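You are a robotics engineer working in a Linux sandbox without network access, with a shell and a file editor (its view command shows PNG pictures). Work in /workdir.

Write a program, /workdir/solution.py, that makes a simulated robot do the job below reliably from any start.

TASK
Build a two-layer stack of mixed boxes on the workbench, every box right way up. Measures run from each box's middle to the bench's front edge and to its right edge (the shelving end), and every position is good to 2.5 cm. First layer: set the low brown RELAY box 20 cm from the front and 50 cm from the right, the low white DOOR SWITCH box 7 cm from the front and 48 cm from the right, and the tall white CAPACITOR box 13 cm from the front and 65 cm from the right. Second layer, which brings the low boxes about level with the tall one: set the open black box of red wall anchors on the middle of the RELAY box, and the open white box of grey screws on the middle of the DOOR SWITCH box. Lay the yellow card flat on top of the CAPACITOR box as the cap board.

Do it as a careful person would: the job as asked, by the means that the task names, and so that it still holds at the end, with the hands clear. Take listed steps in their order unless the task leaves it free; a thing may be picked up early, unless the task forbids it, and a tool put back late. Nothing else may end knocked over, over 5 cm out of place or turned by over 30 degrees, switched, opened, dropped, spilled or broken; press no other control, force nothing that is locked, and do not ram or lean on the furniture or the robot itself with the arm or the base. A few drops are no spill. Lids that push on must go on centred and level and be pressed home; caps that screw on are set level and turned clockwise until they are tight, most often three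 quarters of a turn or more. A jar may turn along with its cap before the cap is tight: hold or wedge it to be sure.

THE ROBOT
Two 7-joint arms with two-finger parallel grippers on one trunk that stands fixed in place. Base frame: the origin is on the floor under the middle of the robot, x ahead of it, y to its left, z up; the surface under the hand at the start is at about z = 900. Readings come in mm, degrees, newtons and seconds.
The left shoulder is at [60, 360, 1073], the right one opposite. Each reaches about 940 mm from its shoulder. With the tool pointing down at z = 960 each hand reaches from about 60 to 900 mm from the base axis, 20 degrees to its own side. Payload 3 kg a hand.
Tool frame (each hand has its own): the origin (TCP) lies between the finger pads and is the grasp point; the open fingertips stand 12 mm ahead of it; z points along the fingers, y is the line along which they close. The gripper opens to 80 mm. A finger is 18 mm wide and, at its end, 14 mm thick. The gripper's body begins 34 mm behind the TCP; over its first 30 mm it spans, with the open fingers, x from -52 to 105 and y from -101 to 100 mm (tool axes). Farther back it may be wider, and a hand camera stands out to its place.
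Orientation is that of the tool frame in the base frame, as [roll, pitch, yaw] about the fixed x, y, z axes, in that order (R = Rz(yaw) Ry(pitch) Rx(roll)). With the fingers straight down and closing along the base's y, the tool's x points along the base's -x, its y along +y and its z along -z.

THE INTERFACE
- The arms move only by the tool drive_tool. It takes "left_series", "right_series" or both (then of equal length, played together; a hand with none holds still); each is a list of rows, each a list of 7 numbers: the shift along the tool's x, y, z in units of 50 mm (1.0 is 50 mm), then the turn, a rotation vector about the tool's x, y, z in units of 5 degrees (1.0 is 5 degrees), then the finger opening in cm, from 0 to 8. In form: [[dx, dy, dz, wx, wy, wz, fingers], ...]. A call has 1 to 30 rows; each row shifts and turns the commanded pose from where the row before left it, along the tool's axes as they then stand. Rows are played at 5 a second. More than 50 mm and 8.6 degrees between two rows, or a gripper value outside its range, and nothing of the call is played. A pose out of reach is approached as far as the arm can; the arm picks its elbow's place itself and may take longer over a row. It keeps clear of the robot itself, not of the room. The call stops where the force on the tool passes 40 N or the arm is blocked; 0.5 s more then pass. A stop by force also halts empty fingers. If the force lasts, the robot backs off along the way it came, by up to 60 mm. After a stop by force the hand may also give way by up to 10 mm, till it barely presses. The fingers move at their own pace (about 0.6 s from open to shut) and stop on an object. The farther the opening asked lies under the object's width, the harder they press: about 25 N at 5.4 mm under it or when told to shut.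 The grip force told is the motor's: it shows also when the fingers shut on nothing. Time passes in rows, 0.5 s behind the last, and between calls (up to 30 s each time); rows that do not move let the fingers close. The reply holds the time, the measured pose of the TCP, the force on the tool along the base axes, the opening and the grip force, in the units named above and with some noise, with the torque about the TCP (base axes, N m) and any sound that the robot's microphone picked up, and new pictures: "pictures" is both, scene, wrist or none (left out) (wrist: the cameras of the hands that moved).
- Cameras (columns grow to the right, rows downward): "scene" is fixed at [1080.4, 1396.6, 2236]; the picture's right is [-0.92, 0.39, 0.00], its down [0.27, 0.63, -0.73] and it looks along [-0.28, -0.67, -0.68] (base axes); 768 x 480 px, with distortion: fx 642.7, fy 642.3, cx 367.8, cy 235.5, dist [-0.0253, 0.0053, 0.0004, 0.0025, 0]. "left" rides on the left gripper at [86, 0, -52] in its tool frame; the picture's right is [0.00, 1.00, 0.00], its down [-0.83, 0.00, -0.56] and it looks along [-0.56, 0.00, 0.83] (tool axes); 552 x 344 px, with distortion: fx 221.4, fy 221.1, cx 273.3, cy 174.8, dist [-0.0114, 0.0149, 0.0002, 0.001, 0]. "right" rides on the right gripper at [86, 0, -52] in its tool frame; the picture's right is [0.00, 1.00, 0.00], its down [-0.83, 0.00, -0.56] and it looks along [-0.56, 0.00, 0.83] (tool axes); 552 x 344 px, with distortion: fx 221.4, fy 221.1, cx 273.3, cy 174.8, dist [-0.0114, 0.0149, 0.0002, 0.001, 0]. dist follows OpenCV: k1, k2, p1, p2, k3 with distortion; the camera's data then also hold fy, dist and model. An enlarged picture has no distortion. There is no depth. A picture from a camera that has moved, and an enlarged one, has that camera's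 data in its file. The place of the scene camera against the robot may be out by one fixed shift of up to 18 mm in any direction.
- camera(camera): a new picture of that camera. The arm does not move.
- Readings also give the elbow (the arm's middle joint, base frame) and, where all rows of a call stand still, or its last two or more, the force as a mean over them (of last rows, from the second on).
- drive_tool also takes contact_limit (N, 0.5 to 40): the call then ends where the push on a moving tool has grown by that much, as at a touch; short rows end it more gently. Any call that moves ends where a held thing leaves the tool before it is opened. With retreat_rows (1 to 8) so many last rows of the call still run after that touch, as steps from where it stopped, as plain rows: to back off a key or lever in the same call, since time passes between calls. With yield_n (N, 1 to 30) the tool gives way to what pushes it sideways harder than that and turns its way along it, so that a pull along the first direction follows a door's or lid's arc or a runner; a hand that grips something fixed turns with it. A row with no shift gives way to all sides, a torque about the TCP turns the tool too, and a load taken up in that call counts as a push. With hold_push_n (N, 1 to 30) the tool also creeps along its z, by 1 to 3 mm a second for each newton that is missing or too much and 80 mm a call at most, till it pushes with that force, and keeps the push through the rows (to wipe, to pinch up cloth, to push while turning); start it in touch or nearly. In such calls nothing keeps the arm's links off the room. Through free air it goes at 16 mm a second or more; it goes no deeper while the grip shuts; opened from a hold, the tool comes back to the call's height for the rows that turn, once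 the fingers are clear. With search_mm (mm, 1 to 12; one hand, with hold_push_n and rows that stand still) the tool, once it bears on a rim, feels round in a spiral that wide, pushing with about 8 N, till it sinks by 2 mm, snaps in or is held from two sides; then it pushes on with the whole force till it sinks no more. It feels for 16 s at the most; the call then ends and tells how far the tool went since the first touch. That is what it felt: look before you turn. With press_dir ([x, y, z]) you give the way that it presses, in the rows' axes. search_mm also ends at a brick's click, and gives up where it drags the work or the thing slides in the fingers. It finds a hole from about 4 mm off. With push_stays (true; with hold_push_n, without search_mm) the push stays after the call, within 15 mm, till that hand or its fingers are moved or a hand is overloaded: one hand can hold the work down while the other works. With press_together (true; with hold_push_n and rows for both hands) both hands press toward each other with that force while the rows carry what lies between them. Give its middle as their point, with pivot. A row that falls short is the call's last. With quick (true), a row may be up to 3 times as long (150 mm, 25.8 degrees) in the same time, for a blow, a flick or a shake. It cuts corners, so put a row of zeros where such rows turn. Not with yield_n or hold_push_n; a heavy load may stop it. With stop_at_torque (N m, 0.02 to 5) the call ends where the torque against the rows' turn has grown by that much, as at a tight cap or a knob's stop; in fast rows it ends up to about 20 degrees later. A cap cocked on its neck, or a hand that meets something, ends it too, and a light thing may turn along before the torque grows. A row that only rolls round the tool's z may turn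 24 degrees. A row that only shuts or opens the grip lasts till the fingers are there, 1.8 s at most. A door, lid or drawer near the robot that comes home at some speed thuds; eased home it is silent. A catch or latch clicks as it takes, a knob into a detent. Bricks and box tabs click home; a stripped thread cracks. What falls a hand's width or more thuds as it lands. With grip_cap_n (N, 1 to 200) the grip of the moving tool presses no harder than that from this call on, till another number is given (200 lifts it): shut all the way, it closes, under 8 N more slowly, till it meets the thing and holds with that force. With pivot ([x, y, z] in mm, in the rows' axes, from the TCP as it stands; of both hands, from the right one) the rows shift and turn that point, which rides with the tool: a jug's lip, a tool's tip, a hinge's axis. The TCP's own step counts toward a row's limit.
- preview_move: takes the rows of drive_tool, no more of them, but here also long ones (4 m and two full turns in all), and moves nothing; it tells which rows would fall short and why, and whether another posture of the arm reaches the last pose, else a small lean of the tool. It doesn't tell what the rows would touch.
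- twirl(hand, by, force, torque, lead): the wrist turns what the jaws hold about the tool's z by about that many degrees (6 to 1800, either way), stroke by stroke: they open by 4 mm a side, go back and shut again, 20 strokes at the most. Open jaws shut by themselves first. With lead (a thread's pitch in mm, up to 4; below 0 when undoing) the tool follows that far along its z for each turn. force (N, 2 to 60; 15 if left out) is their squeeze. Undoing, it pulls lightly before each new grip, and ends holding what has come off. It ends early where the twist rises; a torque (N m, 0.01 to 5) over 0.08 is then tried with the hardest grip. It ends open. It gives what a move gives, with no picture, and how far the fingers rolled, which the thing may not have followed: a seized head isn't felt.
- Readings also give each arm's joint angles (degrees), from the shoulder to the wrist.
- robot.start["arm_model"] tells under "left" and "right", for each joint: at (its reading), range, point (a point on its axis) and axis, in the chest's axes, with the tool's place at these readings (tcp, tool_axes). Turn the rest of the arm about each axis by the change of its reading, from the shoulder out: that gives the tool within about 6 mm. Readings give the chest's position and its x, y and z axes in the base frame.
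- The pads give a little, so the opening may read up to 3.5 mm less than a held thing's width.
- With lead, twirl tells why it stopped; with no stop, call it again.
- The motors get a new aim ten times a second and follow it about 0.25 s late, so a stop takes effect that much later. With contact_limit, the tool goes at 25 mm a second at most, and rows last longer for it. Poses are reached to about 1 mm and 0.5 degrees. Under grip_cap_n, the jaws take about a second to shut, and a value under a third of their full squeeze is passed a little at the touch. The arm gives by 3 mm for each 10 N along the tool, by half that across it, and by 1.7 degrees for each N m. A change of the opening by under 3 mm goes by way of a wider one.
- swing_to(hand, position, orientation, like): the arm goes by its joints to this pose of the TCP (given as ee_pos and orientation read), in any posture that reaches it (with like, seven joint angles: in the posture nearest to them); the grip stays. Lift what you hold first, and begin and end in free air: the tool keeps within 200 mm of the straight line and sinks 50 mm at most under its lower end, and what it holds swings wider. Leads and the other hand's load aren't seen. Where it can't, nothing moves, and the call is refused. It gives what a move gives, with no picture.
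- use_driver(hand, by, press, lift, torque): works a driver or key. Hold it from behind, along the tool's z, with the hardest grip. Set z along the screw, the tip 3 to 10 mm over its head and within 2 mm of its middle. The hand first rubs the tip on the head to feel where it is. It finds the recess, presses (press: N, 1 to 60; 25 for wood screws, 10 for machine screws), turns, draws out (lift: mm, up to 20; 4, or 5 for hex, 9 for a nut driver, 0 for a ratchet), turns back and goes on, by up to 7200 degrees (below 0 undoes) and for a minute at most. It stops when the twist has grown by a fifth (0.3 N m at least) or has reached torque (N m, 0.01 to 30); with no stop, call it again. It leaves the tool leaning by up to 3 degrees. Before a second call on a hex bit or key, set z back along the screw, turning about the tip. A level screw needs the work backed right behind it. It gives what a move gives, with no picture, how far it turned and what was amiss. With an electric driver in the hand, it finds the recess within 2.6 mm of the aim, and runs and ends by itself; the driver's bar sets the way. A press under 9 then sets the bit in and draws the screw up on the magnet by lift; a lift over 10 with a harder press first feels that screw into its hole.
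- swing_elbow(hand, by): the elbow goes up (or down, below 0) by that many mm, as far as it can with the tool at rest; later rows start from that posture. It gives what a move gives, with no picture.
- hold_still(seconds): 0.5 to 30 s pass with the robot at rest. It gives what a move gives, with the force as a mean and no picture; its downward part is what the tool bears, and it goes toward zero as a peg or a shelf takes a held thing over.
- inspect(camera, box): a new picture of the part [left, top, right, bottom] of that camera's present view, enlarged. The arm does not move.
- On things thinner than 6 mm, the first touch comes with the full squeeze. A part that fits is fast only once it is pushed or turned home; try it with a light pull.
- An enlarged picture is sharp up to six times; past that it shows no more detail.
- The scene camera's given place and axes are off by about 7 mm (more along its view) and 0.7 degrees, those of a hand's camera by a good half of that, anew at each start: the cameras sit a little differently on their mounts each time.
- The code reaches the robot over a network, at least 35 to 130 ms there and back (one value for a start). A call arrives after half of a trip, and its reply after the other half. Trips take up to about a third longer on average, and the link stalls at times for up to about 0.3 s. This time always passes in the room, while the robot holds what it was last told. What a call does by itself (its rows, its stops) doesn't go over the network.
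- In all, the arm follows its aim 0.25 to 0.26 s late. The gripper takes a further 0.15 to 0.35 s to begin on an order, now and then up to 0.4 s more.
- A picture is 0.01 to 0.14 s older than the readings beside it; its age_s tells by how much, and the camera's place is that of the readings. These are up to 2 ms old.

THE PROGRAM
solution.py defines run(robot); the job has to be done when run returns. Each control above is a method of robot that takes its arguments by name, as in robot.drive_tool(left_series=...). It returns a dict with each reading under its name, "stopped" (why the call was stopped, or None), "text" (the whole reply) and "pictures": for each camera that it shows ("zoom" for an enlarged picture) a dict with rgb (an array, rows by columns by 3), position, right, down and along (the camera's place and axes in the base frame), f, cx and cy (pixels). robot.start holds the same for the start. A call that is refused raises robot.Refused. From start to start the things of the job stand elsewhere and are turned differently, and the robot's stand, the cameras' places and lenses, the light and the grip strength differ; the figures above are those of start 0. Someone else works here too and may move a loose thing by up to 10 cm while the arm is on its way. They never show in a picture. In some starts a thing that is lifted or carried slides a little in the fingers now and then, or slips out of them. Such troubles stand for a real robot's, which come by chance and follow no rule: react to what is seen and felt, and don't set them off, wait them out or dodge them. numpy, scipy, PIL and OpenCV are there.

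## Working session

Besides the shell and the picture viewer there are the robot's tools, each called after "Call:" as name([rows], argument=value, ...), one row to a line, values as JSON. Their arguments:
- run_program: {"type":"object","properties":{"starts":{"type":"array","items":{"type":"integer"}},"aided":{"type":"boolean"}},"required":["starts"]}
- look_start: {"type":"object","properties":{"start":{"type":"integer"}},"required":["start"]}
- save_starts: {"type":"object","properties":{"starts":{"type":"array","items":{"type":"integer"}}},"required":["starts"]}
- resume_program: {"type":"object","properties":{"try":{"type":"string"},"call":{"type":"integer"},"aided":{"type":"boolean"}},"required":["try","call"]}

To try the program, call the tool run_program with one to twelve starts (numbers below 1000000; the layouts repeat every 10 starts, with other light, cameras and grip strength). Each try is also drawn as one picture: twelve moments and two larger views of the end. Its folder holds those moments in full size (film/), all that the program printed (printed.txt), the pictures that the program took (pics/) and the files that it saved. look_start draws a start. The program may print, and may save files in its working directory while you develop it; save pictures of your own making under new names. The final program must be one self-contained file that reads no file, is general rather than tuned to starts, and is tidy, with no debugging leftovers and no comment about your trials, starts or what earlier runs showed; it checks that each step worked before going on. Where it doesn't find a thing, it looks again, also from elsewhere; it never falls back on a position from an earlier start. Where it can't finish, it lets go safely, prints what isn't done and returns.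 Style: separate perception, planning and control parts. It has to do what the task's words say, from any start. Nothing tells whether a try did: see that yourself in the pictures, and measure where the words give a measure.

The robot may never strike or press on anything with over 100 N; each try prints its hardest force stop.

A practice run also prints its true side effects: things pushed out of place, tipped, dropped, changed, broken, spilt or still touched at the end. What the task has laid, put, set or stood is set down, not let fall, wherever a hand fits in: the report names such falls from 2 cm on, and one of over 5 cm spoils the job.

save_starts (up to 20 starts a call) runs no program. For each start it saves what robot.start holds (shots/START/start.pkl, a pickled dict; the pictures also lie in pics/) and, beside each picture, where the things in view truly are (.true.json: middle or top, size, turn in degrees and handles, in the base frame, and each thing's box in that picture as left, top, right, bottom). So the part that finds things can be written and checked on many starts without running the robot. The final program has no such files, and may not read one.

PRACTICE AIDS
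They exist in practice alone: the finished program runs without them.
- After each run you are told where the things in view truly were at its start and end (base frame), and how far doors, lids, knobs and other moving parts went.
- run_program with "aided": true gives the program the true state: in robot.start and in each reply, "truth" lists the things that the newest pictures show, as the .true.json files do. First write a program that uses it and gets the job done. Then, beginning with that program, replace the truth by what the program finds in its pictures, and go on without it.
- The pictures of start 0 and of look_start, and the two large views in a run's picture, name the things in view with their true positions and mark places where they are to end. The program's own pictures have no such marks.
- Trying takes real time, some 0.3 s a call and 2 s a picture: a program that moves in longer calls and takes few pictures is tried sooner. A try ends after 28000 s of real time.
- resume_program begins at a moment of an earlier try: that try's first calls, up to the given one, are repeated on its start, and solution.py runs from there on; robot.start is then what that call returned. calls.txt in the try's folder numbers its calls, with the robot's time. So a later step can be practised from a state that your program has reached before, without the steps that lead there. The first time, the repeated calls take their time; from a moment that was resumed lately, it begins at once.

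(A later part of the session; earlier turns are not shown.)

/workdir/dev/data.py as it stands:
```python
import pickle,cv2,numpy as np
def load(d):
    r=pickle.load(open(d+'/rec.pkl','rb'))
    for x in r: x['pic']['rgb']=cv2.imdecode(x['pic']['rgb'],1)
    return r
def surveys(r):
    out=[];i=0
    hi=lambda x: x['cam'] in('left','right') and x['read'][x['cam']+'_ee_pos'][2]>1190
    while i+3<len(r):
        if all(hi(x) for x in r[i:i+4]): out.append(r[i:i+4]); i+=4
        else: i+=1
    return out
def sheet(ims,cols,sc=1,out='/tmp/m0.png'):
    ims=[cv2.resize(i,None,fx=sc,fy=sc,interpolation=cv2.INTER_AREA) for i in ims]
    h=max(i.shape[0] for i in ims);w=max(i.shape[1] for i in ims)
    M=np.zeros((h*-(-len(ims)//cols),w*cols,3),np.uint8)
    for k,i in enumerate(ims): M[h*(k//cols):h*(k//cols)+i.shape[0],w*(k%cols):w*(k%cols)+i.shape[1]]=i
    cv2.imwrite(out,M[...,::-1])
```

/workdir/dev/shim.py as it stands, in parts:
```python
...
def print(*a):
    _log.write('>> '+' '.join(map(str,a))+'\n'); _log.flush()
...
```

Call:
run_program(starts=[20,21,22,23,24,25,26,27,28,29], aided=true)

```text
start 20: the program ran to its end; ended at 306 s after 252 calls; force stops 0; side effects: none; picture: runs/006_start20/film.png
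truly, at the start (base frame, mm): parts box middle [800.0, -50.0, 935.0], turned -90.0 degrees; workbench front top [570.0, 150.0, 900.0], turned -90.0 degrees; parts box middle [510.0, -230.0, 930.0], turned -90.0 degrees; parts box middle [586.0, 256.0, 955.0], turned 0.0 degrees; box of wall anchors middle [820.0, 234.0, 926.0], turned 0.0 degrees; box of wood screws middle [703.0, -254.0, 926.0], turned 0.0 degrees; index card middle [587.0, 463.0, 901.0], turned 1.0 degrees; case screw middle [765.0, -405.0, 921.0], turned -90.0 degrees; case screw middle [765.0, -421.0, 921.0], turned -90.0 degrees; case screw middle [785.0, -413.0, 921.0], turned -90.0 degrees; steel parts dish middle [775.0, -420.0, 915.0], turned -90.0 degrees; case screw middle [785.0, -429.0, 921.0], turned -90.0 degrees; white drive coupler middle [1020.0, -252.0, 951.0], turned -90.0 degrees; spare turntable motor middle [1023.0, -250.0, 928.0], turned -90.0 degrees; third roller wheel middle [951.0, 51.0, 909.0], turned to -0.1 degrees (shut 0.0, open 360.0); glass turntable tray middle [1020.0, -290.0, 911.0], turned -75.0 degrees
truly, at the end (base frame, mm): parts box middle [651.0, -40.0, 935.0], turned -90.0 degrees; parts box middle [508.0, -61.0, 930.0], turned -90.0 degrees; parts box middle [570.0, 113.0, 955.0], turned 0.0 degrees; box of wall anchors middle [652.0, -39.0, 995.0], turned 0.0 degrees; box of wood screws middle [506.0, -62.0, 986.0], turned 90.0 degrees; index card middle [569.0, 113.0, 1011.0], turned 0.0 degrees
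truly, parts that move: third roller wheel turns from 0 (shut) to 360 (open) degrees: -0.1 at the start, -0.1 to -0.1 on the way, -0.1 at the end; power dial turns from 0 (shut) to 120 (open) degrees: 120 at the start, 120 to 120 on the way, 120 at the end; time dial turns from 0 (shut) to 300 (open) degrees: 0 at the start, 0 to 0 on the way, 0 at the end; start button slides from 0 (shut) to 2 (open) mm: -0 at the start, -0 to -0 on the way, -0 at the end; stop button slides from 0 (shut) to 2 (open) mm: -0 at the start, -0 to -0 on the way, -0 at the end; microwave door turns from 0 (shut) to 112 (open) degrees: 0 at the start, 0 to 0 on the way, 0 at the end

start 21: the program ran to its end; ended at 194 s after 157 calls; force stops 0; side effects: none; picture: runs/006_start21/film.png
truly, at the start (base frame, mm): parts box middle [754.0, -89.0, 935.0], turned -90.0 degrees; workbench front top [570.0, 100.0, 900.0], turned -90.0 degrees; parts box middle [510.0, -280.0, 930.0], turned -90.0 degrees; parts box middle [569.0, 181.0, 955.0], turned 0.0 degrees; box of wall anchors middle [744.0, 203.0, 926.0], turned 0.0 degrees; box of wood screws middle [747.0, -357.0, 926.0], turned 0.0 degrees; index card middle [544.0, 415.0, 901.0], turned -170.0 degrees; steel parts dish middle [775.0, -470.0, 915.0], turned -90.0 degrees; parts box middle [570.0, -750.0, 1078.0], turned -177.0 degrees; power dial middle [924.0, 246.0, 1098.0], turned to 120.0 degrees (shut 0.0, open 120.0)
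truly, at the end (base frame, mm): parts box middle [646.0, -91.0, 935.0], turned -89.0 degrees; workbench front top [570.0, 100.0, 900.0], turned -90.0 degrees; parts box middle [509.0, -111.0, 930.0], turned -90.0 degrees; parts box middle [570.0, 63.0, 955.0], turned 0.0 degrees; box of wall anchors middle [647.0, -91.0, 995.0], turned 1.0 degrees; box of wood screws middle [508.0, -112.0, 986.0], turned 90.0 degrees; index card middle [571.0, 63.0, 1011.0], turned -180.0 degrees; time dial middle [924.0, 246.0, 1018.0], turned to 0.0 degrees (shut 0.0, open 300.0); start button middle [929.0, 224.0, 954.0], slid to -0.0 (shut 0.0, open 2.0); crumpled foil wrapper middle [902.0, 150.0, 911.0]; stop button middle [929.0, 268.0, 954.0], slid to -0.0 (shut 0.0, open 2.0); case screw middle [765.0, -455.0, 921.0], turned -90.0 degrees; case screw middle [765.0, -471.0, 921.0], turned -90.0 degrees; case screw middle [785.0, -463.0, 921.0], turned -90.0 degrees; steel parts dish middle [775.0, -470.0, 915.0], turned -90.0 degrees; tape scrap middle [925.0, 268.0, 901.0], its own corners [[925.0, 286.0, 900.0], [917.0, 252.0, 900.0], [926.0, 250.0, 900.0], [933.0, 284.0, 900.0]], 100% lying open
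truly, parts that move: power dial turns from 0 (shut) to 120 (open) degrees: 120 at the start, 120 to 120 on the way, 120 at the end; time dial turns from 0 (shut) to 300 (open) degrees: 0 at the start, 0 to 0 on the way, 0 at the end; stop button slides from 0 (shut) to 2 (open) mm: -0 at the start, -0 to -0 on the way, -0 at the end; start button slides from 0 (shut) to 2 (open) mm: -0 at the start, -0 to -0 on the way, -0 at the end; microwave door turns from 0 (shut) to 112 (open) degrees: 0 at the start, 0 to 0 on the way, 0 at the end; third roller wheel turns from 0 (shut) to 360 (open) degrees: -0.1 at the start, -0.1 to -0.1 on the way, -0.1 at the end; first roller wheel turns from 0 (shut) to 360 (open) degrees: 0.1 at the start, 0.1 to 0.1 on the way, 0.1 at the end

start 22: the program ran to its end; ended at 221 s after 180 calls; force stops 0; side effects: none; picture: runs/006_start22/film.png
truly, at the start (base frame, mm): parts box middle [800.0, -100.0, 935.0], turned -90.0 degrees; workbench front top [570.0, 100.0, 900.0], turned -90.0 degrees; parts box middle [510.0, -280.0, 930.0], turned -90.0 degrees; parts box middle [554.0, 221.0, 955.0], turned 0.0 degrees; box of wall anchors middle [740.0, 168.0, 926.0], turned 0.0 degrees; box of wood screws middle [699.0, -317.0, 926.0], turned 0.0 degrees; index card middle [511.0, 476.0, 901.0], turned -12.0 degrees; power dial middle [924.0, 246.0, 1098.0], turned to 120.0 degrees (shut 0.0, open 120.0); time dial middle [924.0, 246.0, 1018.0], turned to 0.0 degrees (shut 0.0, open 300.0); case screw middle [765.0, -455.0, 921.0], turned -90.0 degrees; start button middle [929.0, 224.0, 954.0], slid to -0.0 (shut 0.0, open 2.0); stop button middle [929.0, 268.0, 954.0], slid to -0.0 (shut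 0.0, open 2.0); case screw middle [765.0, -471.0, 921.0], turned -90.0 degrees; case screw middle [785.0, -463.0, 921.0], turned -90.0 degrees; steel parts dish middle [775.0, -470.0, 915.0], turned -90.0 degrees; case screw middle [785.0, -479.0, 921.0], turned -90.0 degrees
truly, at the end (base frame, mm): parts box middle [646.0, -91.0, 935.0], turned -90.0 degrees; workbench front top [570.0, 100.0, 900.0], turned -90.0 degrees; parts box middle [509.0, -111.0, 930.0], turned -90.0 degrees; parts box middle [567.0, 63.0, 955.0], turned 0.0 degrees; box of wall anchors middle [647.0, -90.0, 995.0], turned -90.0 degrees; box of wood screws middle [509.0, -112.0, 986.0], turned 90.0 degrees; index card middle [566.0, 62.0, 1011.0], turned 0.0 degrees
truly, parts that move: power dial turns from 0 (shut) to 120 (open) degrees: 120 at the start, 120 to 120 on the way, 120 at the end; time dial turns from 0 (shut) to 300 (open) degrees: 0 at the start, 0 to 0 on the way, 0 at the end; start button slides from 0 (shut) to 2 (open) mm: -0 at the start, -0 to -0 on the way, -0 at the end; stop button slides from 0 (shut) to 2 (open) mm: -0 at the start, -0 to -0 on the way, -0 at the end; microwave door turns from 0 (shut) to 112 (open) degrees: 0 at the start, 0 to 0 on the way, 0 at the end; third roller wheel turns from 0 (shut) to 360 (open) degrees: -0.1 at the start, -0.1 to -0.1 on the way, -0.1 at the end

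start 23: the program ran to its end; ended at 207 s after 158 calls; force stops 0; side effects: none; picture: runs/006_start23/film.png
truly, at the start (base frame, mm): parts box middle [800.0, -50.0, 935.0], turned -90.0 degrees; workbench front top [570.0, 150.0, 900.0], turned -90.0 degrees; parts box middle [496.0, -250.0, 930.0], turned -90.0 degrees; parts box middle [555.0, 280.0, 955.0], turned 0.0 degrees; box of wall anchors middle [675.0, 462.0, 926.0], turned 0.0 degrees; box of wood screws middle [720.0, -280.0, 926.0], turned 0.0 degrees; index card middle [583.0, 623.0, 901.0], turned 115.0 degrees; case screw middle [765.0, -405.0, 921.0], turned -90.0 degrees; case screw middle [765.0, -421.0, 921.0], turned -90.0 degrees; case screw middle [785.0, -413.0, 921.0], turned -90.0 degrees; steel parts dish middle [775.0, -420.0, 915.0], turned -90.0 degrees; case screw middle [785.0, -429.0, 921.0], turned -90.0 degrees
truly, at the end (base frame, mm): parts box middle [648.0, -42.0, 935.0], turned -90.0 degrees; workbench front top [570.0, 150.0, 900.0], turned -90.0 degrees; parts box middle [509.0, -62.0, 930.0], turned -90.0 degrees; parts box middle [570.0, 113.0, 955.0], turned 0.0 degrees; box of wall anchors middle [650.0, -41.0, 995.0], turned 0.0 degrees; box of wood screws middle [509.0, -63.0, 986.0], turned 90.0 degrees; index card middle [573.0, 113.0, 1011.0], turned -180.0 degrees; time dial middle [924.0, 296.0, 1018.0], turned to 0.0 degrees (shut 0.0, open 300.0); crumpled foil wrapper middle [902.0, 200.0, 911.0]; start button middle [929.0, 274.0, 954.0], slid to -0.0 (shut 0.0, open 2.0); case screw middle [765.0, -405.0, 921.0], turned -90.0 degrees; case screw middle [765.0, -421.0, 921.0], turned -90.0 degrees; parts box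 middle [570.0, -700.0, 1078.0], turned -177.0 degrees; stop button middle [929.0, 318.0, 954.0], slid to -0.0 (shut 0.0, open 2.0); case screw middle [785.0, -413.0, 921.0], turned -90.0 degrees; steel parts dish middle [775.0, -420.0, 915.0], turned -90.0 degrees
truly, parts that move: power dial turns from 0 (shut) to 120 (open) degrees: 120 at the start, 120 to 120 on the way, 120 at the end; time dial turns from 0 (shut) to 300 (open) degrees: 0 at the start, 0 to 0 on the way, 0 at the end; start button slides from 0 (shut) to 2 (open) mm: -0 at the start, -0 to -0 on the way, -0 at the end; stop button slides from 0 (shut) to 2 (open) mm: -0 at the start, -0 to -0 on the way, -0 at the end; microwave door turns from 0 (shut) to 112 (open) degrees: 0 at the start, 0 to 0 on the way, 0 at the end; third roller wheel turns from 0 (shut) to 360 (open) degrees: -0.1 at the start, -0.1 to -0.1 on the way, -0.1 at the end; second roller wheel turns from 0 (shut) to 360 (open) degrees: -0.1 at the start, -0.1 to -0.1 on the way, -0.1 at the end

start 24: the program ran to its end; ended at 233 s after 178 calls; force stops 0; side effects: none; picture: runs/006_start24/film.png
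truly, at the start (base frame, mm): parts box middle [770.0, -94.0, 935.0], turned -90.0 degrees; workbench front top [620.0, 100.0, 900.0], turned -90.0 degrees; parts box middle [548.0, -291.0, 930.0], turned -90.0 degrees; parts box middle [606.0, 274.0, 955.0], turned 0.0 degrees; box of wall anchors middle [863.0, 308.0, 926.0], turned 0.0 degrees; box of wood screws middle [781.0, -351.0, 926.0], turned 0.0 degrees; index card middle [640.0, 615.0, 901.0], turned 128.0 degrees; power dial middle [974.0, 246.0, 1098.0], turned to 120.0 degrees (shut 0.0, open 120.0); time dial middle [974.0, 246.0, 1018.0], turned to 0.0 degrees (shut 0.0, open 300.0); start button middle [979.0, 224.0, 954.0], slid to -0.0 (shut 0.0, open 2.0); crumpled foil wrapper middle [952.0, 150.0, 911.0]; stop button middle [979.0, 268.0, 954.0], slid to -0.0 (shut 0.0, open 2.0)
truly, at the end (base frame, mm): parts box middle [693.0, -91.0, 935.0], turned -90.0 degrees; workbench front top [620.0, 100.0, 900.0], turned -90.0 degrees; parts box middle [557.0, -111.0, 930.0], turned -90.0 degrees; parts box middle [616.0, 63.0, 955.0], turned 0.0 degrees; box of wall anchors middle [694.0, -90.0, 995.0], turned 0.0 degrees; box of wood screws middle [558.0, -111.0, 986.0], turned 90.0 degrees; index card middle [618.0, 64.0, 1011.0], turned 180.0 degrees
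truly, parts that move: power dial turns from 0 (shut) to 120 (open) degrees: 120 at the start, 120 to 120 on the way, 120 at the end; time dial turns from 0 (shut) to 300 (open) degrees: 0 at the start, 0 to 0 on the way, 0 at the end; start button slides from 0 (shut) to 2 (open) mm: -0 at the start, -0 to -0 on the way, -0 at the end; stop button slides from 0 (shut) to 2 (open) mm: -0 at the start, -0 to -0 on the way, -0 at the end; microwave door turns from 0 (shut) to 112 (open) degrees: 0 at the start, 0 to 0 on the way, 0 at the end; third roller wheel turns from 0 (shut) to 360 (open) degrees: -0.1 at the start, -0.1 to -0.1 on the way, -0.1 at the end

start 25: the program ran to its end; ended at 228 s after 180 calls; force stops 0; side effects: none; picture: runs/006_start25/film.png
truly, at the start (base frame, mm): parts box middle [800.0, -100.0, 935.0], turned -90.0 degrees; workbench front top [570.0, 100.0, 900.0], turned -90.0 degrees; parts box middle [510.0, -280.0, 930.0], turned -90.0 degrees; parts box middle [570.0, 200.0, 955.0], turned 0.0 degrees; box of wall anchors middle [703.0, 407.0, 926.0], turned 0.0 degrees; box of wood screws middle [694.0, -359.0, 926.0], turned 0.0 degrees; index card middle [520.0, 496.0, 901.0], turned 8.0 degrees; power dial middle [924.0, 246.0, 1098.0], turned to 120.0 degrees (shut 0.0, open 120.0); time dial middle [924.0, 246.0, 1018.0], turned to 0.0 degrees (shut 0.0, open 300.0); microwave door middle [928.0, 494.0, 1056.0], turned to 0.0 degrees (shut 0.0, open 112.0); stop button middle [929.0, 268.0, 954.0], slid to -0.0 (shut 0.0, open 2.0); start button middle [929.0, 224.0, 954.0], slid to -0.0 (shut 0.0, open 2.0); case screw middle [765.0, -455.0, 921.0], turned -90.0 degrees; case screw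 middle [765.0, -471.0, 921.0], turned -90.0 degrees; tape scrap middle [926.0, 268.0, 901.0], its own corners [[925.0, 286.0, 900.0], [917.0, 252.0, 900.0], [926.0, 250.0, 900.0], [934.0, 284.0, 900.0]], 100% lying open
truly, at the end (base frame, mm): parts box middle [643.0, -91.0, 935.0], turned -90.0 degrees; workbench front top [570.0, 100.0, 900.0], turned -90.0 degrees; parts box middle [508.0, -110.0, 930.0], turned -90.0 degrees; parts box middle [568.0, 62.0, 955.0], turned 0.0 degrees; box of wall anchors middle [644.0, -90.0, 995.0], turned 0.0 degrees; box of wood screws middle [507.0, -109.0, 986.0], turned 90.0 degrees; index card middle [568.0, 61.0, 1011.0], turned 0.0 degrees
truly, parts that move: power dial turns from 0 (shut) to 120 (open) degrees: 120 at the start, 120 to 120 on the way, 120 at the end; time dial turns from 0 (shut) to 300 (open) degrees: 0 at the start, 0 to 0 on the way, 0 at the end; microwave door turns from 0 (shut) to 112 (open) degrees: 0 at the start, 0 to 0 on the way, 0 at the end; stop button slides from 0 (shut) to 2 (open) mm: -0 at the start, -0 to -0 on the way, -0 at the end; start button slides from 0 (shut) to 2 (open) mm: -0 at the start, -0 to -0 on the way, -0 at the end; third roller wheel turns from 0 (shut) to 360 (open) degrees: -0.1 at the start, -0.1 to -0.1 on the way, -0.1 at the end

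start 26: the program ran to its end; ended at 202 s after 161 calls; force stops 0; side effects: none; picture: runs/006_start26/film.png
truly, at the start (base frame, mm): parts box middle [800.0, -50.0, 935.0], turned -90.0 degrees; workbench front top [570.0, 150.0, 900.0], turned -90.0 degrees; parts box middle [492.0, -184.0, 930.0], turned -90.0 degrees; parts box middle [570.0, 292.0, 955.0], turned 0.0 degrees; box of wall anchors middle [795.0, 219.0, 926.0], turned 0.0 degrees; box of wood screws middle [695.0, -266.0, 926.0], turned 0.0 degrees; index card middle [669.0, 539.0, 901.0], turned 68.0 degrees; case screw middle [765.0, -405.0, 921.0], turned -90.0 degrees; case screw middle [765.0, -421.0, 921.0], turned -90.0 degrees; case screw middle [785.0, -413.0, 921.0], turned -90.0 degrees; steel parts dish middle [775.0, -420.0, 915.0], turned -90.0 degrees; case screw middle [785.0, -429.0, 921.0], turned -90.0 degrees; white drive coupler middle [1020.0, -252.0, 951.0], turned -90.0 degrees; spare turntable motor middle [1023.0, -250.0, 928.0], turned -90.0 degrees
truly, at the end (base frame, mm): parts box middle [649.0, -41.0, 935.0], turned -90.0 degrees; workbench front top [570.0, 150.0, 900.0], turned -90.0 degrees; parts box middle [508.0, -62.0, 930.0], turned -90.0 degrees; parts box middle [569.0, 113.0, 955.0], turned 0.0 degrees; box of wall anchors middle [651.0, -41.0, 995.0], turned 0.0 degrees; box of wood screws middle [506.0, -62.0, 986.0], turned 90.0 degrees; index card middle [567.0, 113.0, 1011.0], turned 0.0 degrees; power dial middle [924.0, 296.0, 1098.0], turned to 120.0 degrees (shut 0.0, open 120.0); time dial middle [924.0, 296.0, 1018.0], turned to 0.0 degrees (shut 0.0, open 300.0); crumpled foil wrapper middle [902.0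, 200.0, 911.0]; start button middle [929.0, 274.0, 954.0], slid to -0.0 (shut 0.0, open 2.0); case screw middle [765.0, -405.0, 921.0], turned -90.0 degrees; parts box middle [570.0, -700.0, 1078.0], turned -177.0 degrees; case screw middle [765.0, -421.0, 921.0], turned -90.0 degrees; stop button middle [929.0, 318.0, 954.0], slid to -0.0 (shut 0.0, open 2.0); case screw middle [785.0, -413.0, 921.0], turned -90.0 degrees
truly, parts that move: power dial turns from 0 (shut) to 120 (open) degrees: 120 at the start, 120 to 120 on the way, 120 at the end; time dial turns from 0 (shut) to 300 (open) degrees: 0 at the start, 0 to 0 on the way, 0 at the end; start button slides from 0 (shut) to 2 (open) mm: -0 at the start, -0 to -0 on the way, -0 at the end; stop button slides from 0 (shut) to 2 (open) mm: -0 at the start, -0 to -0 on the way, -0 at the end; microwave door turns from 0 (shut) to 112 (open) degrees: 0 at the start, 0 to 0 on the way, 0 at the end; third roller wheel turns from 0 (shut) to 360 (open) degrees: -0.1 at the start, -0.1 to -0.1 on the way, -0.1 at the end

start 27: the program ran to its end; ended at 228 s after 171 calls; force stops 0; side effects: none; picture: runs/006_start27/film.png
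truly, at the start (base frame, mm): parts box middle [755.0, -40.0, 935.0], turned -90.0 degrees; workbench front top [570.0, 150.0, 900.0], turned -90.0 degrees; parts box middle [510.0, -230.0, 930.0], turned -90.0 degrees; parts box middle [579.0, 339.0, 955.0], turned 0.0 degrees; box of wall anchors middle [810.0, 385.0, 926.0], turned 0.0 degrees; box of wood screws middle [698.0, -286.0, 926.0], turned 0.0 degrees; index card middle [676.0, 515.0, 901.0], turned 86.0 degrees; case screw middle [765.0, -421.0, 921.0], turned -90.0 degrees
truly, at the end (base frame, mm): parts box middle [644.0, -41.0, 935.0], turned -90.0 degrees; workbench front top [570.0, 150.0, 900.0], turned -90.0 degrees; parts box middle [509.0, -61.0, 930.0], turned -90.0 degrees; parts box middle [573.0, 112.0, 955.0], turned 0.0 degrees; box of wall anchors middle [644.0, -41.0, 995.0], turned 0.0 degrees; box of wood screws middle [507.0, -62.0, 986.0], turned 90.0 degrees; index card middle [576.0, 113.0, 1011.0], turned -179.0 degrees
truly, parts that move: power dial turns from 0 (shut) to 120 (open) degrees: 120 at the start, 120 to 120 on the way, 120 at the end; time dial turns from 0 (shut) to 300 (open) degrees: 0 at the start, 0 to 0 on the way, 0 at the end; start button slides from 0 (shut) to 2 (open) mm: -0 at the start, -0 to -0 on the way, -0 at the end; stop button slides from 0 (shut) to 2 (open) mm: -0 at the start, -0 to -0 on the way, -0 at the end; microwave door turns from 0 (shut) to 112 (open) degrees: 0 at the start, 0 to 0 on the way, 0 at the end; third roller wheel turns from 0 (shut) to 360 (open) degrees: -0.1 at the start, -0.1 to -0.1 on the way, -0.1 at the end

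start 28: the program ran to its end; ended at 200 s after 156 calls; force stops 0; side effects: none; picture: runs/006_start28/film.png
truly, at the start (base frame, mm): parts box middle [803.0, -142.0, 935.0], turned -90.0 degrees; workbench front top [620.0, 50.0, 900.0], turned -90.0 degrees; parts box middle [560.0, -330.0, 930.0], turned -90.0 degrees; parts box middle [631.0, 206.0, 955.0], turned 0.0 degrees; box of wall anchors middle [795.0, 83.0, 926.0], turned 0.0 degrees; box of wood screws middle [755.0, -403.0, 926.0], turned 0.0 degrees; index card middle [574.0, 399.0, 901.0], turned 100.0 degrees
truly, at the end (base frame, mm): parts box middle [696.0, -140.0, 935.0], turned -90.0 degrees; workbench front top [620.0, 50.0, 900.0], turned -90.0 degrees; parts box middle [559.0, -160.0, 930.0], turned -90.0 degrees; parts box middle [622.0, 14.0, 955.0], turned 0.0 degrees; box of wall anchors middle [697.0, -139.0, 995.0], turned 0.0 degrees; box of wood screws middle [558.0, -163.0, 986.0], turned 90.0 degrees; index card middle [622.0, 11.0, 1011.0], turned -180.0 degrees; power dial middle [974.0, 196.0, 1098.0], turned to 120.0 degrees (shut 0.0, open 120.0); time dial middle [974.0, 196.0, 1018.0], turned to 0.0 degrees (shut 0.0, open 300.0); start button middle [979.0, 174.0, 954.0], slid to -0.0 (shut 0.0, open 2.0); stop button middle [979.0, 218.0, 954.0], slid to -0.0 (shut 0.0, open 2.0); crumpled foil wrapper middle [952.0, 100.0, 911.0]; tape scrap middle [976.0, 218.0, 901.0], its own corners [[975.0, 236.0, 900.0], [967.0, 202.0, 900.0], [976.0, 200.0, 900.0], [984.0, 234.0, 900.0]], 100% lying open
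truly, parts that move: power dial turns from 0 (shut) to 120 (open) degrees: 120 at the start, 120 to 120 on the way, 120 at the end; time dial turns from 0 (shut) to 300 (open) degrees: 0 at the start, 0 to 0 on the way, 0 at the end; microwave door turns from 0 (shut) to 112 (open) degrees: 0 at the start, 0 to 0 on the way, 0 at the end; stop button slides from 0 (shut) to 2 (open) mm: -0 at the start, -0 to -0 on the way, -0 at the end; start button slides from 0 (shut) to 2 (open) mm: -0 at the start, -0 to -0 on the way, -0 at the end; third roller wheel turns from 0 (shut) to 360 (open) degrees: -0.1 at the start, -0.1 to -0.1 on the way, -0.1 at the end

start 29: the program ran to its end; ended at 241 s after 181 calls; force stops 0; side effects: none; picture: runs/006_start29/film.png
truly, at the start (base frame, mm): parts box middle [808.0, -153.0, 935.0], turned -90.0 degrees; workbench front top [620.0, 50.0, 900.0], turned -90.0 degrees; parts box middle [556.0, -322.0, 930.0], turned -90.0 degrees; parts box middle [634.0, 209.0, 955.0], turned 0.0 degrees; box of wall anchors middle [824.0, 291.0, 926.0], turned 0.0 degrees; box of wood screws middle [758.0, -394.0, 926.0], turned 0.0 degrees; index card middle [689.0, 486.0, 901.0], turned -175.0 degrees; power dial middle [974.0, 196.0, 1098.0], turned to 120.0 degrees (shut 0.0, open 120.0); time dial middle [974.0, 196.0, 1018.0], turned to 0.0 degrees (shut 0.0, open 300.0); start button middle [979.0, 174.0, 954.0], slid to -0.0 (shut 0.0, open 2.0); stop button middle [979.0, 218.0, 954.0], slid to -0.0 (shut 0.0, open 2.0); crumpled foil wrapper middle [952.0, 100.0, 911.0]; tape scrap middle [975.0, 218.0, 901.0], its own corners [[975.0, 236.0, 900.0], [967.0, 202.0, 900.0], [976.0, 200.0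, 900.0], [983.0, 234.0, 900.0]], 100% lying open
truly, at the end (base frame, mm): parts box middle [694.0, -140.0, 935.0], turned -90.0 degrees; workbench front top [620.0, 50.0, 900.0], turned -90.0 degrees; parts box middle [558.0, -161.0, 930.0], turned -90.0 degrees; parts box middle [624.0, 13.0, 955.0], turned 0.0 degrees; box of wall anchors middle [696.0, -138.0, 995.0], turned 0.0 degrees; box of wood screws middle [557.0, -160.0, 986.0], turned 91.0 degrees; index card middle [623.0, 13.0, 1011.0], turned 180.0 degrees
truly, parts that move: power dial turns from 0 (shut) to 120 (open) degrees: 120 at the start, 120 to 120 on the way, 120 at the end; time dial turns from 0 (shut) to 300 (open) degrees: 0 at the start, 0 to 0 on the way, 0 at the end; start button slides from 0 (shut) to 2 (open) mm: -0 at the start, -0 to -0 on the way, -0 at the end; stop button slides from 0 (shut) to 2 (open) mm: -0 at the start, -0 to -0 on the way, -0 at the end; microwave door turns from 0 (shut) to 112 (open) degrees: 0 at the start, 0 to 0 on the way, 0 at the end; third roller wheel turns from 0 (shut) to 360 (open) degrees: -0.1 at the start, -0.1 to -0.1 on the way, -0.1 at the end
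```

```bash
cd /workdir/dev && python - <<'E'
from data import *
ims=[]
for s in (20,23,28):
    r=load(f'../runs/006_start{s}')
    ims+=[x['pic']['rgb'] for x in r[:6]]
    print(len(r))
sheet(ims,3,1)
E
grep -h ">>" ../runs/006_start2*/log.txt
```

```text
96
58
58
>> DOOR SWITCH box: stopped in row 12 (right hand): the arm was blocked; the commanded pose is now the measured one
>> {'RELAY box': 11.0, 'DOOR SWITCH box': 2.2, 'CAPACITOR box': 3.0, 'box of wall anchors': 1.4, 'box of screws': 2.2, 'yellow card': 1.0}
>> real 464 cpu 3
>> {'RELAY box': 6.1, 'DOOR SWITCH box': 1.4, 'CAPACITOR box': 3.0, 'box of wall anchors': 1.0, 'box of screws': 1.4, 'yellow card': 1.0}
>> real 327 cpu 6
>> {'RELAY box': 6.1, 'DOOR SWITCH box': 1.4, 'CAPACITOR box': 4.2, 'box of wall anchors': 1.4, 'box of screws': 1.0, 'yellow card': 1.4}
>> real 362 cpu 5
>> {'RELAY box': 8.2, 'DOOR SWITCH box': 2.2, 'CAPACITOR box': 3.0, 'box of wall anchors': 2.2, 'box of screws': 1.0, 'yellow card': 3.0}
>> real 324 cpu 3
>> yellow card: the yellow card slipped out of the fingers
>> {'RELAY box': 3.2, 'DOOR SWITCH box': 3.2, 'CAPACITOR box': 5.0, 'box of wall anchors': 1.4, 'box of screws': 1.0, 'yellow card': 2.2}
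>> real 343 cpu 3
>> {'RELAY box': 3.2, 'DOOR SWITCH box': 2.0, 'CAPACITOR box': 2.8, 'box of wall anchors': 1.4, 'box of screws': 1.4, 'yellow card': 1.0}
>> real 356 cpu 4
>> {'RELAY box': 9.1, 'DOOR SWITCH box': 2.8, 'CAPACITOR box': 3.2, 'box of wall anchors': 2.0, 'box of screws': 2.0, 'yellow card': 2.0}
>> real 331 cpu 2
>> yellow card: the yellow card is no longer where it was
>> {'RELAY box': 4.1, 'DOOR SWITCH box': 1.4, 'CAPACITOR box': 3.6, 'box of wall anchors': 0.0, 'box of screws': 2.2, 'yellow card': 3.2}
>> real 363 cpu 3
>> {'RELAY box': 6.0, 'DOOR SWITCH box': 1.0, 'CAPACITOR box': 4.5, 'box of wall anchors': 1.4, 'box of screws': 3.2, 'yellow card': 3.0}
>> real 316 cpu 4
>> {'RELAY box': 4.0, 'DOOR SWITCH box': 2.2, 'CAPACITOR box': 5.0, 'box of wall anchors': 2.8, 'box of screws': 1.4, 'yellow card': 1.0}
>> real 348 cpu 4
```

View /tmp/m0.png

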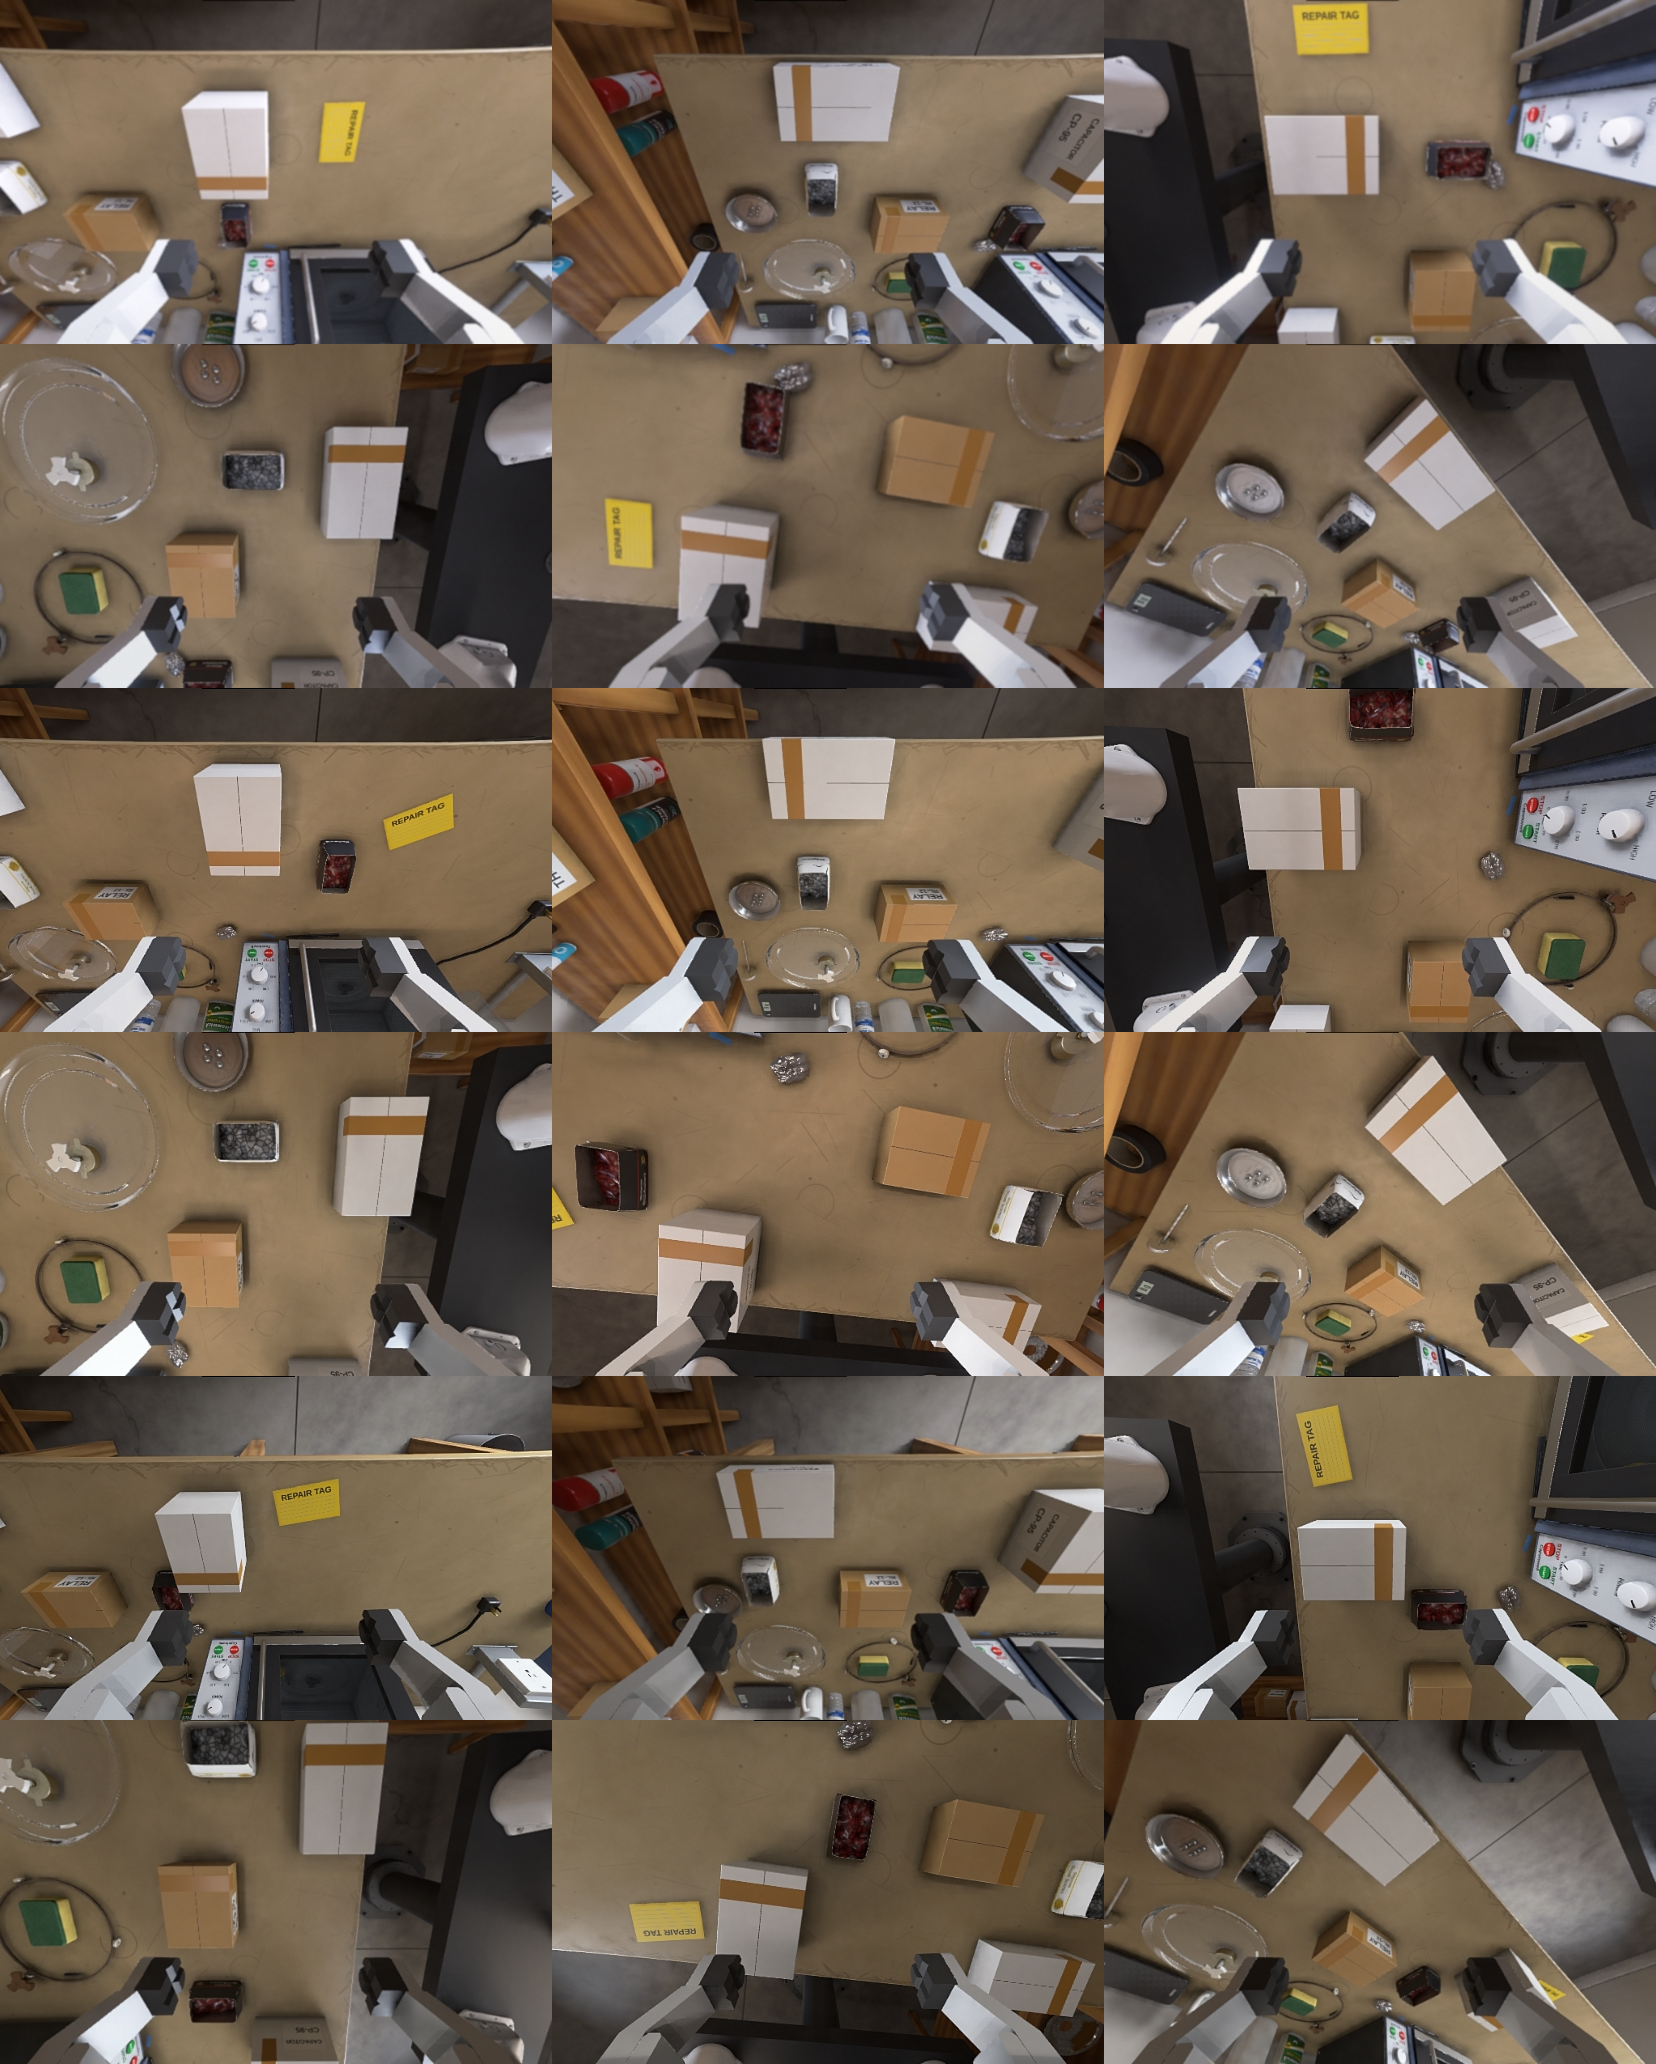

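```bash
cd /workdir/dev && grep -n -B22 -A22 "blocked" ../runs/006_start20/log.txt | cut -c1-260 | head -70
```

```text
109-98 drive_tool t=115.1 l[13] [656.1,59.4,1100.1] [179.7,12.1,90.0] F[-0.1,-0.1,-0.3] w70.1 r[13] [654.1,-139.2,1101.2] [-179.9,12.1,-89.9] F[1.0,0.3,-0.2] w70.2 lim= 
110-99 drive_tool t=116.4 l[3] [656.6,61.3,1020.2] [179.9,12.0,90.1] F[-0.1,-0.3,0.6] w70.1 r[3] [656.1,-139.4,1020.4] [-180.0,12.0,-89.9] F[-0.5,0.1,0.1] w70.2 lim= 
111-100 camera t=116.4 
112-101 camera t=116.4 
113-102 drive_tool t=119.3 l[2] [657.5,59.3,965.3] [179.9,12.0,90.1] F[-0.7,-0.2,-0.2] w70.1 r[2] [655.1,-140.0,967.0] [-180.0,12.1,-89.9] F[0.2,-0.6,0.4] w70.2 lim=5 
114-103 camera t=119.3 
115-104 camera t=119.3 
116-105 drive_tool t=120.8 l[4] [657.3,45.8,966.8] [179.9,11.7,90.1] F[-0.1,6.7,-0.8] w70.1 r[4] [655.7,-125.1,966.1] [180.0,11.7,-89.9] F[-0.2,-6.7,0.1] w70.2 lim= 
117-106 hold_still t=121.9 [0.0,7.2,0.4] [0.6,-6.3,0.6]
118-107 drive_tool t=122.7 l[1] [658.3,45.2,966.2] [179.9,11.6,90.1] F[0.3,11.6,-0.5] w70.1 r[1] [655.3,-124.9,965.8] [-180.0,11.6,-90.0] F[0.2,-11.8,0.0] w70.2 lim= 
119-108 hold_still t=123.7 [1.1,12.1,-0.5] [0.3,-11.9,0.0]
120-109 drive_tool t=124.8 l[1] [645.7,45.4,965.5] [179.9,11.6,90.1] F[0.8,11.9,-0.7] w70.0 r[1] [643.1,-124.8,965.5] [-179.9,11.6,-89.9] F[-0.5,-10.9,0.4] w70.2 lim=18 
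121-   TRUE parts box150.0 ([652.0, -40.0, 935.0], -90.0, 0)
122-110 drive_tool t=126.5 l[2] [645.0,51.7,966.1] [179.9,12.0,90.1] F[0.1,-0.1,-0.6] w70.1 r[2] [642.9,-133.2,965.6] [-180.0,12.0,-89.9] F[0.1,0.4,0.0] w70.2 lim= 
123-111 drive_tool t=128.0 l[5] [644.1,52.3,1103.7] [179.9,12.0,90.1] F[0.2,-0.4,-0.7] w70.1 r[5] [643.5,-132.5,1103.2] [-180.0,12.0,-89.9] F[0.3,0.5,-0.7] w70.2 lim= 
124-112 drive_tool t=130.7 l[7] [672.1,248.9,1261.4] [179.9,-19.9,89.9] F[-0.9,0.9,0.4] w79.8 r[7] [669.1,-198.5,1263.8] [179.9,-19.9,-89.9] F[-0.8,0.3,-0.1] w80.1 lim= 
125-113 camera t=130.7 
126-114 camera t=130.7 
127-115 drive_tool t=135.0 l[14] [499.4,329.9,1271.9] [-179.9,-2.0,179.8] F[-0.6,0.0,0.4] w79.8 r[14] [500.8,-248.5,1271.9] [-179.9,-1.8,-179.9] F[-0.1,-0.6,-0.4] w80.1 lim= 
128-116 camera t=135.0 
129-117 camera t=135.0 
130-118 preview_move t=135.0 every row is in reach
131:119 drive_tool t=139.9 l[14] [507.6,-2.5,1143.6] [-176.1,7.9,111.8] F[-0.3,0.6,-0.4] w70.3 r[14] [508.3,-328.8,1138.9] [174.1,13.4,-111.0] F[-0.5,-0.3,-0.6] w69.8 lim= stopped in row 12 (right hand): the arm was blocked; the commanded pose is now the measu
132:>> DOOR SWITCH box: stopped in row 12 (right hand): the arm was blocked; the commanded pose is now the measured one
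133-120 drive_tool t=142.7 l[11] [497.5,328.8,1267.1] [-179.8,-1.9,-179.8] F[0.4,0.7,-0.9] w79.9 r[11] [499.6,-250.3,1269.6] [-179.7,-2.0,179.9] F[0.1,0.4,-0.4] w80.1 lim= 
134-121 camera t=142.7 
135-122 camera t=142.7 
136-123 drive_tool t=146.2 l[14] [668.1,251.0,1260.9] [179.7,-19.9,90.2] F[-0.1,-0.3,1.1] w79.9 r[14] [669.2,-199.6,1259.5] [179.7,-19.8,-89.8] F[-0.3,0.2,-0.5] w80.1 lim= 
137-124 camera t=146.2 
138-125 camera t=146.2 
139-126 drive_tool t=150.5 l[14] [699.5,131.4,1239.7] [175.8,-21.6,11.1] F[-0.5,0.4,0.9] w79.9 r[14] [540.0,-328.9,1240.5] [-180.0,-0.1,-134.9] F[0.0,0.1,-1.1] w80.1 lim= 
140-127 camera t=150.5 
141-128 camera t=150.5 
142-129 preview_move t=150.5 every row is in reach
143-130 drive_tool t=154.3 l[14] [510.9,-109.0,1101.1] [-180.0,11.8,90.3] F[-0.2,-0.5,1.0] w70.0 r[14] [509.9,-351.6,1100.0] [180.0,20.1,-89.9] F[0.1,0.4,-0.2] w69.9 lim= 
144-131 drive_tool t=155.6 l[4] [510.3,-109.2,1009.7] [179.9,11.9,90.2] F[0.1,-0.3,0.7] w70.0 r[4] [510.4,-353.4,1009.0] [180.0,20.1,-89.9] F[-0.2,-0.2,-0.4] w69.9 lim= 
145-132 camera t=155.6 
146-133 camera t=155.6 
147-134 drive_tool t=159.3 l[2] [510.5,-109.8,953.6] [-180.0,11.9,90.2] F[-0.1,-0.4,-0.9] w70.0 r[2] [509.4,-354.5,955.3] [180.0,20.0,-90.0] F[0.3,-0.9,0.1] w69.9 lim=5 
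148-135 camera t=159.3 
149-136 camera t=159.3 
150-137 drive_tool t=160.8 l[4] [512.4,-124.4,954.4] [180.0,11.6,90.1] F[1.1,6.5,0.1] w70.0 r[4] [509.5,-336.4,953.5] [-180.0,19.8,-90.0] F[0.7,-6.7,0.4] w69.9 lim= 
151-138 hold_still t=161.9 [0.1,6.2,0.1] [0.1,-5.8,0.4]
152-139 drive_tool t=162.6 l[1] [513.0,-124.8,954.2] [180.0,11.4,90.1] F[-0.3,12.8,0.4] w70.0 r[1] [510.2,-335.7,953.6] [-179.9,19.7,-89.9] F[-0.3,-13.2,0.4] w69.9 lim= 
153-140 hold_still t=163.7 [-1.2,12.5,0.5] [0.6,-13.0,0.2]
154-141 drive_tool t=171.0 l[5] [510.6,43.7,952.4] [-179.9,11.5,90.2] F[-0.1,13.1,-1.5] w70.0 r[5] [509.5,-166.9,951.9] [179.9,19.7,-89.9] F[0.1,-13.7,-1.4] w69.9 lim=18 
```

```bash
cd /workdir/runs/006_start20 && ls . film | head -40; sed -n 115,122p calls.txt | cut -c1-300; cd /workdir/dev; python - <<'E'
from data import *
r=load('../runs/006_start20')
for x in r:
    if 110<x['n']<135 and x['cam']=='right': print(x['n'],x['read']['right_ee_pos'],x['read']['right_orientation'],x['read']['right_joint angles'],x['read']['left_joint angles'])
import pickle
s=pickle.load(open('/workdir/shots/0/start.pkl','rb'))
print(s['arm_model']['right'])
E
```

```text
.:
calls.txt
film
film.png
log.txt
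pics
printed.txt
rec.pkl
solution.py

film:
00_0s.png
01_19s.png
02_47s.png
03_66s.png
04_82s.png
05_100s.png
06_126s.png
07_150s.png
08_181s.png
09_215s.png
10_267s.png
11_306s.png
115 135.0 s drive_tool
116 135.1 s camera
117 135.1 s camera
118 135.3 s preview_move
119 139.9 s drive_tool
120 142.7 s drive_tool
121 142.7 s camera
122 142.8 s camera
114 [669.1, -198.5, 1263.8] [179.9, -19.9, -89.9] [31.6, 22.5, -14.6, 60.6, -13.7, 103.5, -74.9] [13.5, 17.8, 4.6, 67.4, -20.7, 100.4, -74.9]
117 [500.8, -248.5, 1271.9] [-179.9, -1.8, -179.9] [35.3, -17.5, -17.4, 106.5, -4.6, 91.9, 18.5] [8.3, -19.0, -3.6, 108.8, -0.9, 92.1, 4.7]
122 [499.6, -250.3, 1269.6] [-179.7, -2.0, 179.9] [29.6, -17.3, -12.9, 107.1, -3.5, 91.8, 17.4] [6.9, -19.5, -2.4, 110.0, -0.5, 91.3, 4.9]
125 [669.2, -199.6, 1259.5] [179.7, -19.8, -89.8] [29.1, 22.0, -11.2, 61.5, -14.8, 103.1, -74.3] [14.8, 16.6, 2.7, 69.2, -20.1, 99.6, -74.9]
128 [540.0, -328.9, 1240.5] [-180.0, -0.1, -134.9] [26.3, -15.0, -19.4, 109.1, -5.0, 85.1, -37.2] [10.2, 9.5, 12.5, 88.4, -11.5, 62.2, -143.9]
133 [510.4, -353.4, 1009.0] [180.0, 20.1, -89.9] [33.5, -13.6, -38.2, 141.3, 14.9, 51.8, -103.4] [26.6, 17.7, 19.3, 108.0, 3.5, 46.8, -47.4]
{'at': [11.4, -1.25, 4.92, 99.48, 0.11, 81.76, 16.31], 'range': [[-164.0, 164.0], [-99.0, 99.0], [-164.0, 164.0], [6.0, 174.0], [-164.0, 164.0], [-33.0, 179.0], [-209.0, 119.0]], 'point': [[60.0, -360.0, 0.0], [60.0, -360.0, 0.0], [53.3, -361.4, 315.9], [132.4, -338.2, 317.7], [508.5, -228.1, 344.3], [508.5, -228.1, 344.3], [592.9, -203.4, 237.3]], 'axis': [[0.0, 0.0, 1.0], [-0.1976, 0.9803, 0.0], [-0.0213, -0.0043, 0.9998], [-0.2809, 0.9597, -0.0019], [0.9499, 0.2777, -0.1433], [-0.2806, 0.9598, 0.0], [0.0, 0.0, -1.0]], 'slides': [False, False, False, False, False, False, False], 'tcp': [593.0,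 -203.4, 137.3], 'tool_axes': [[-1.0, 0.0002, 0.0], [0.0002, 1.0, 0.0], [0.0, 0.0, -1.0]]}
```

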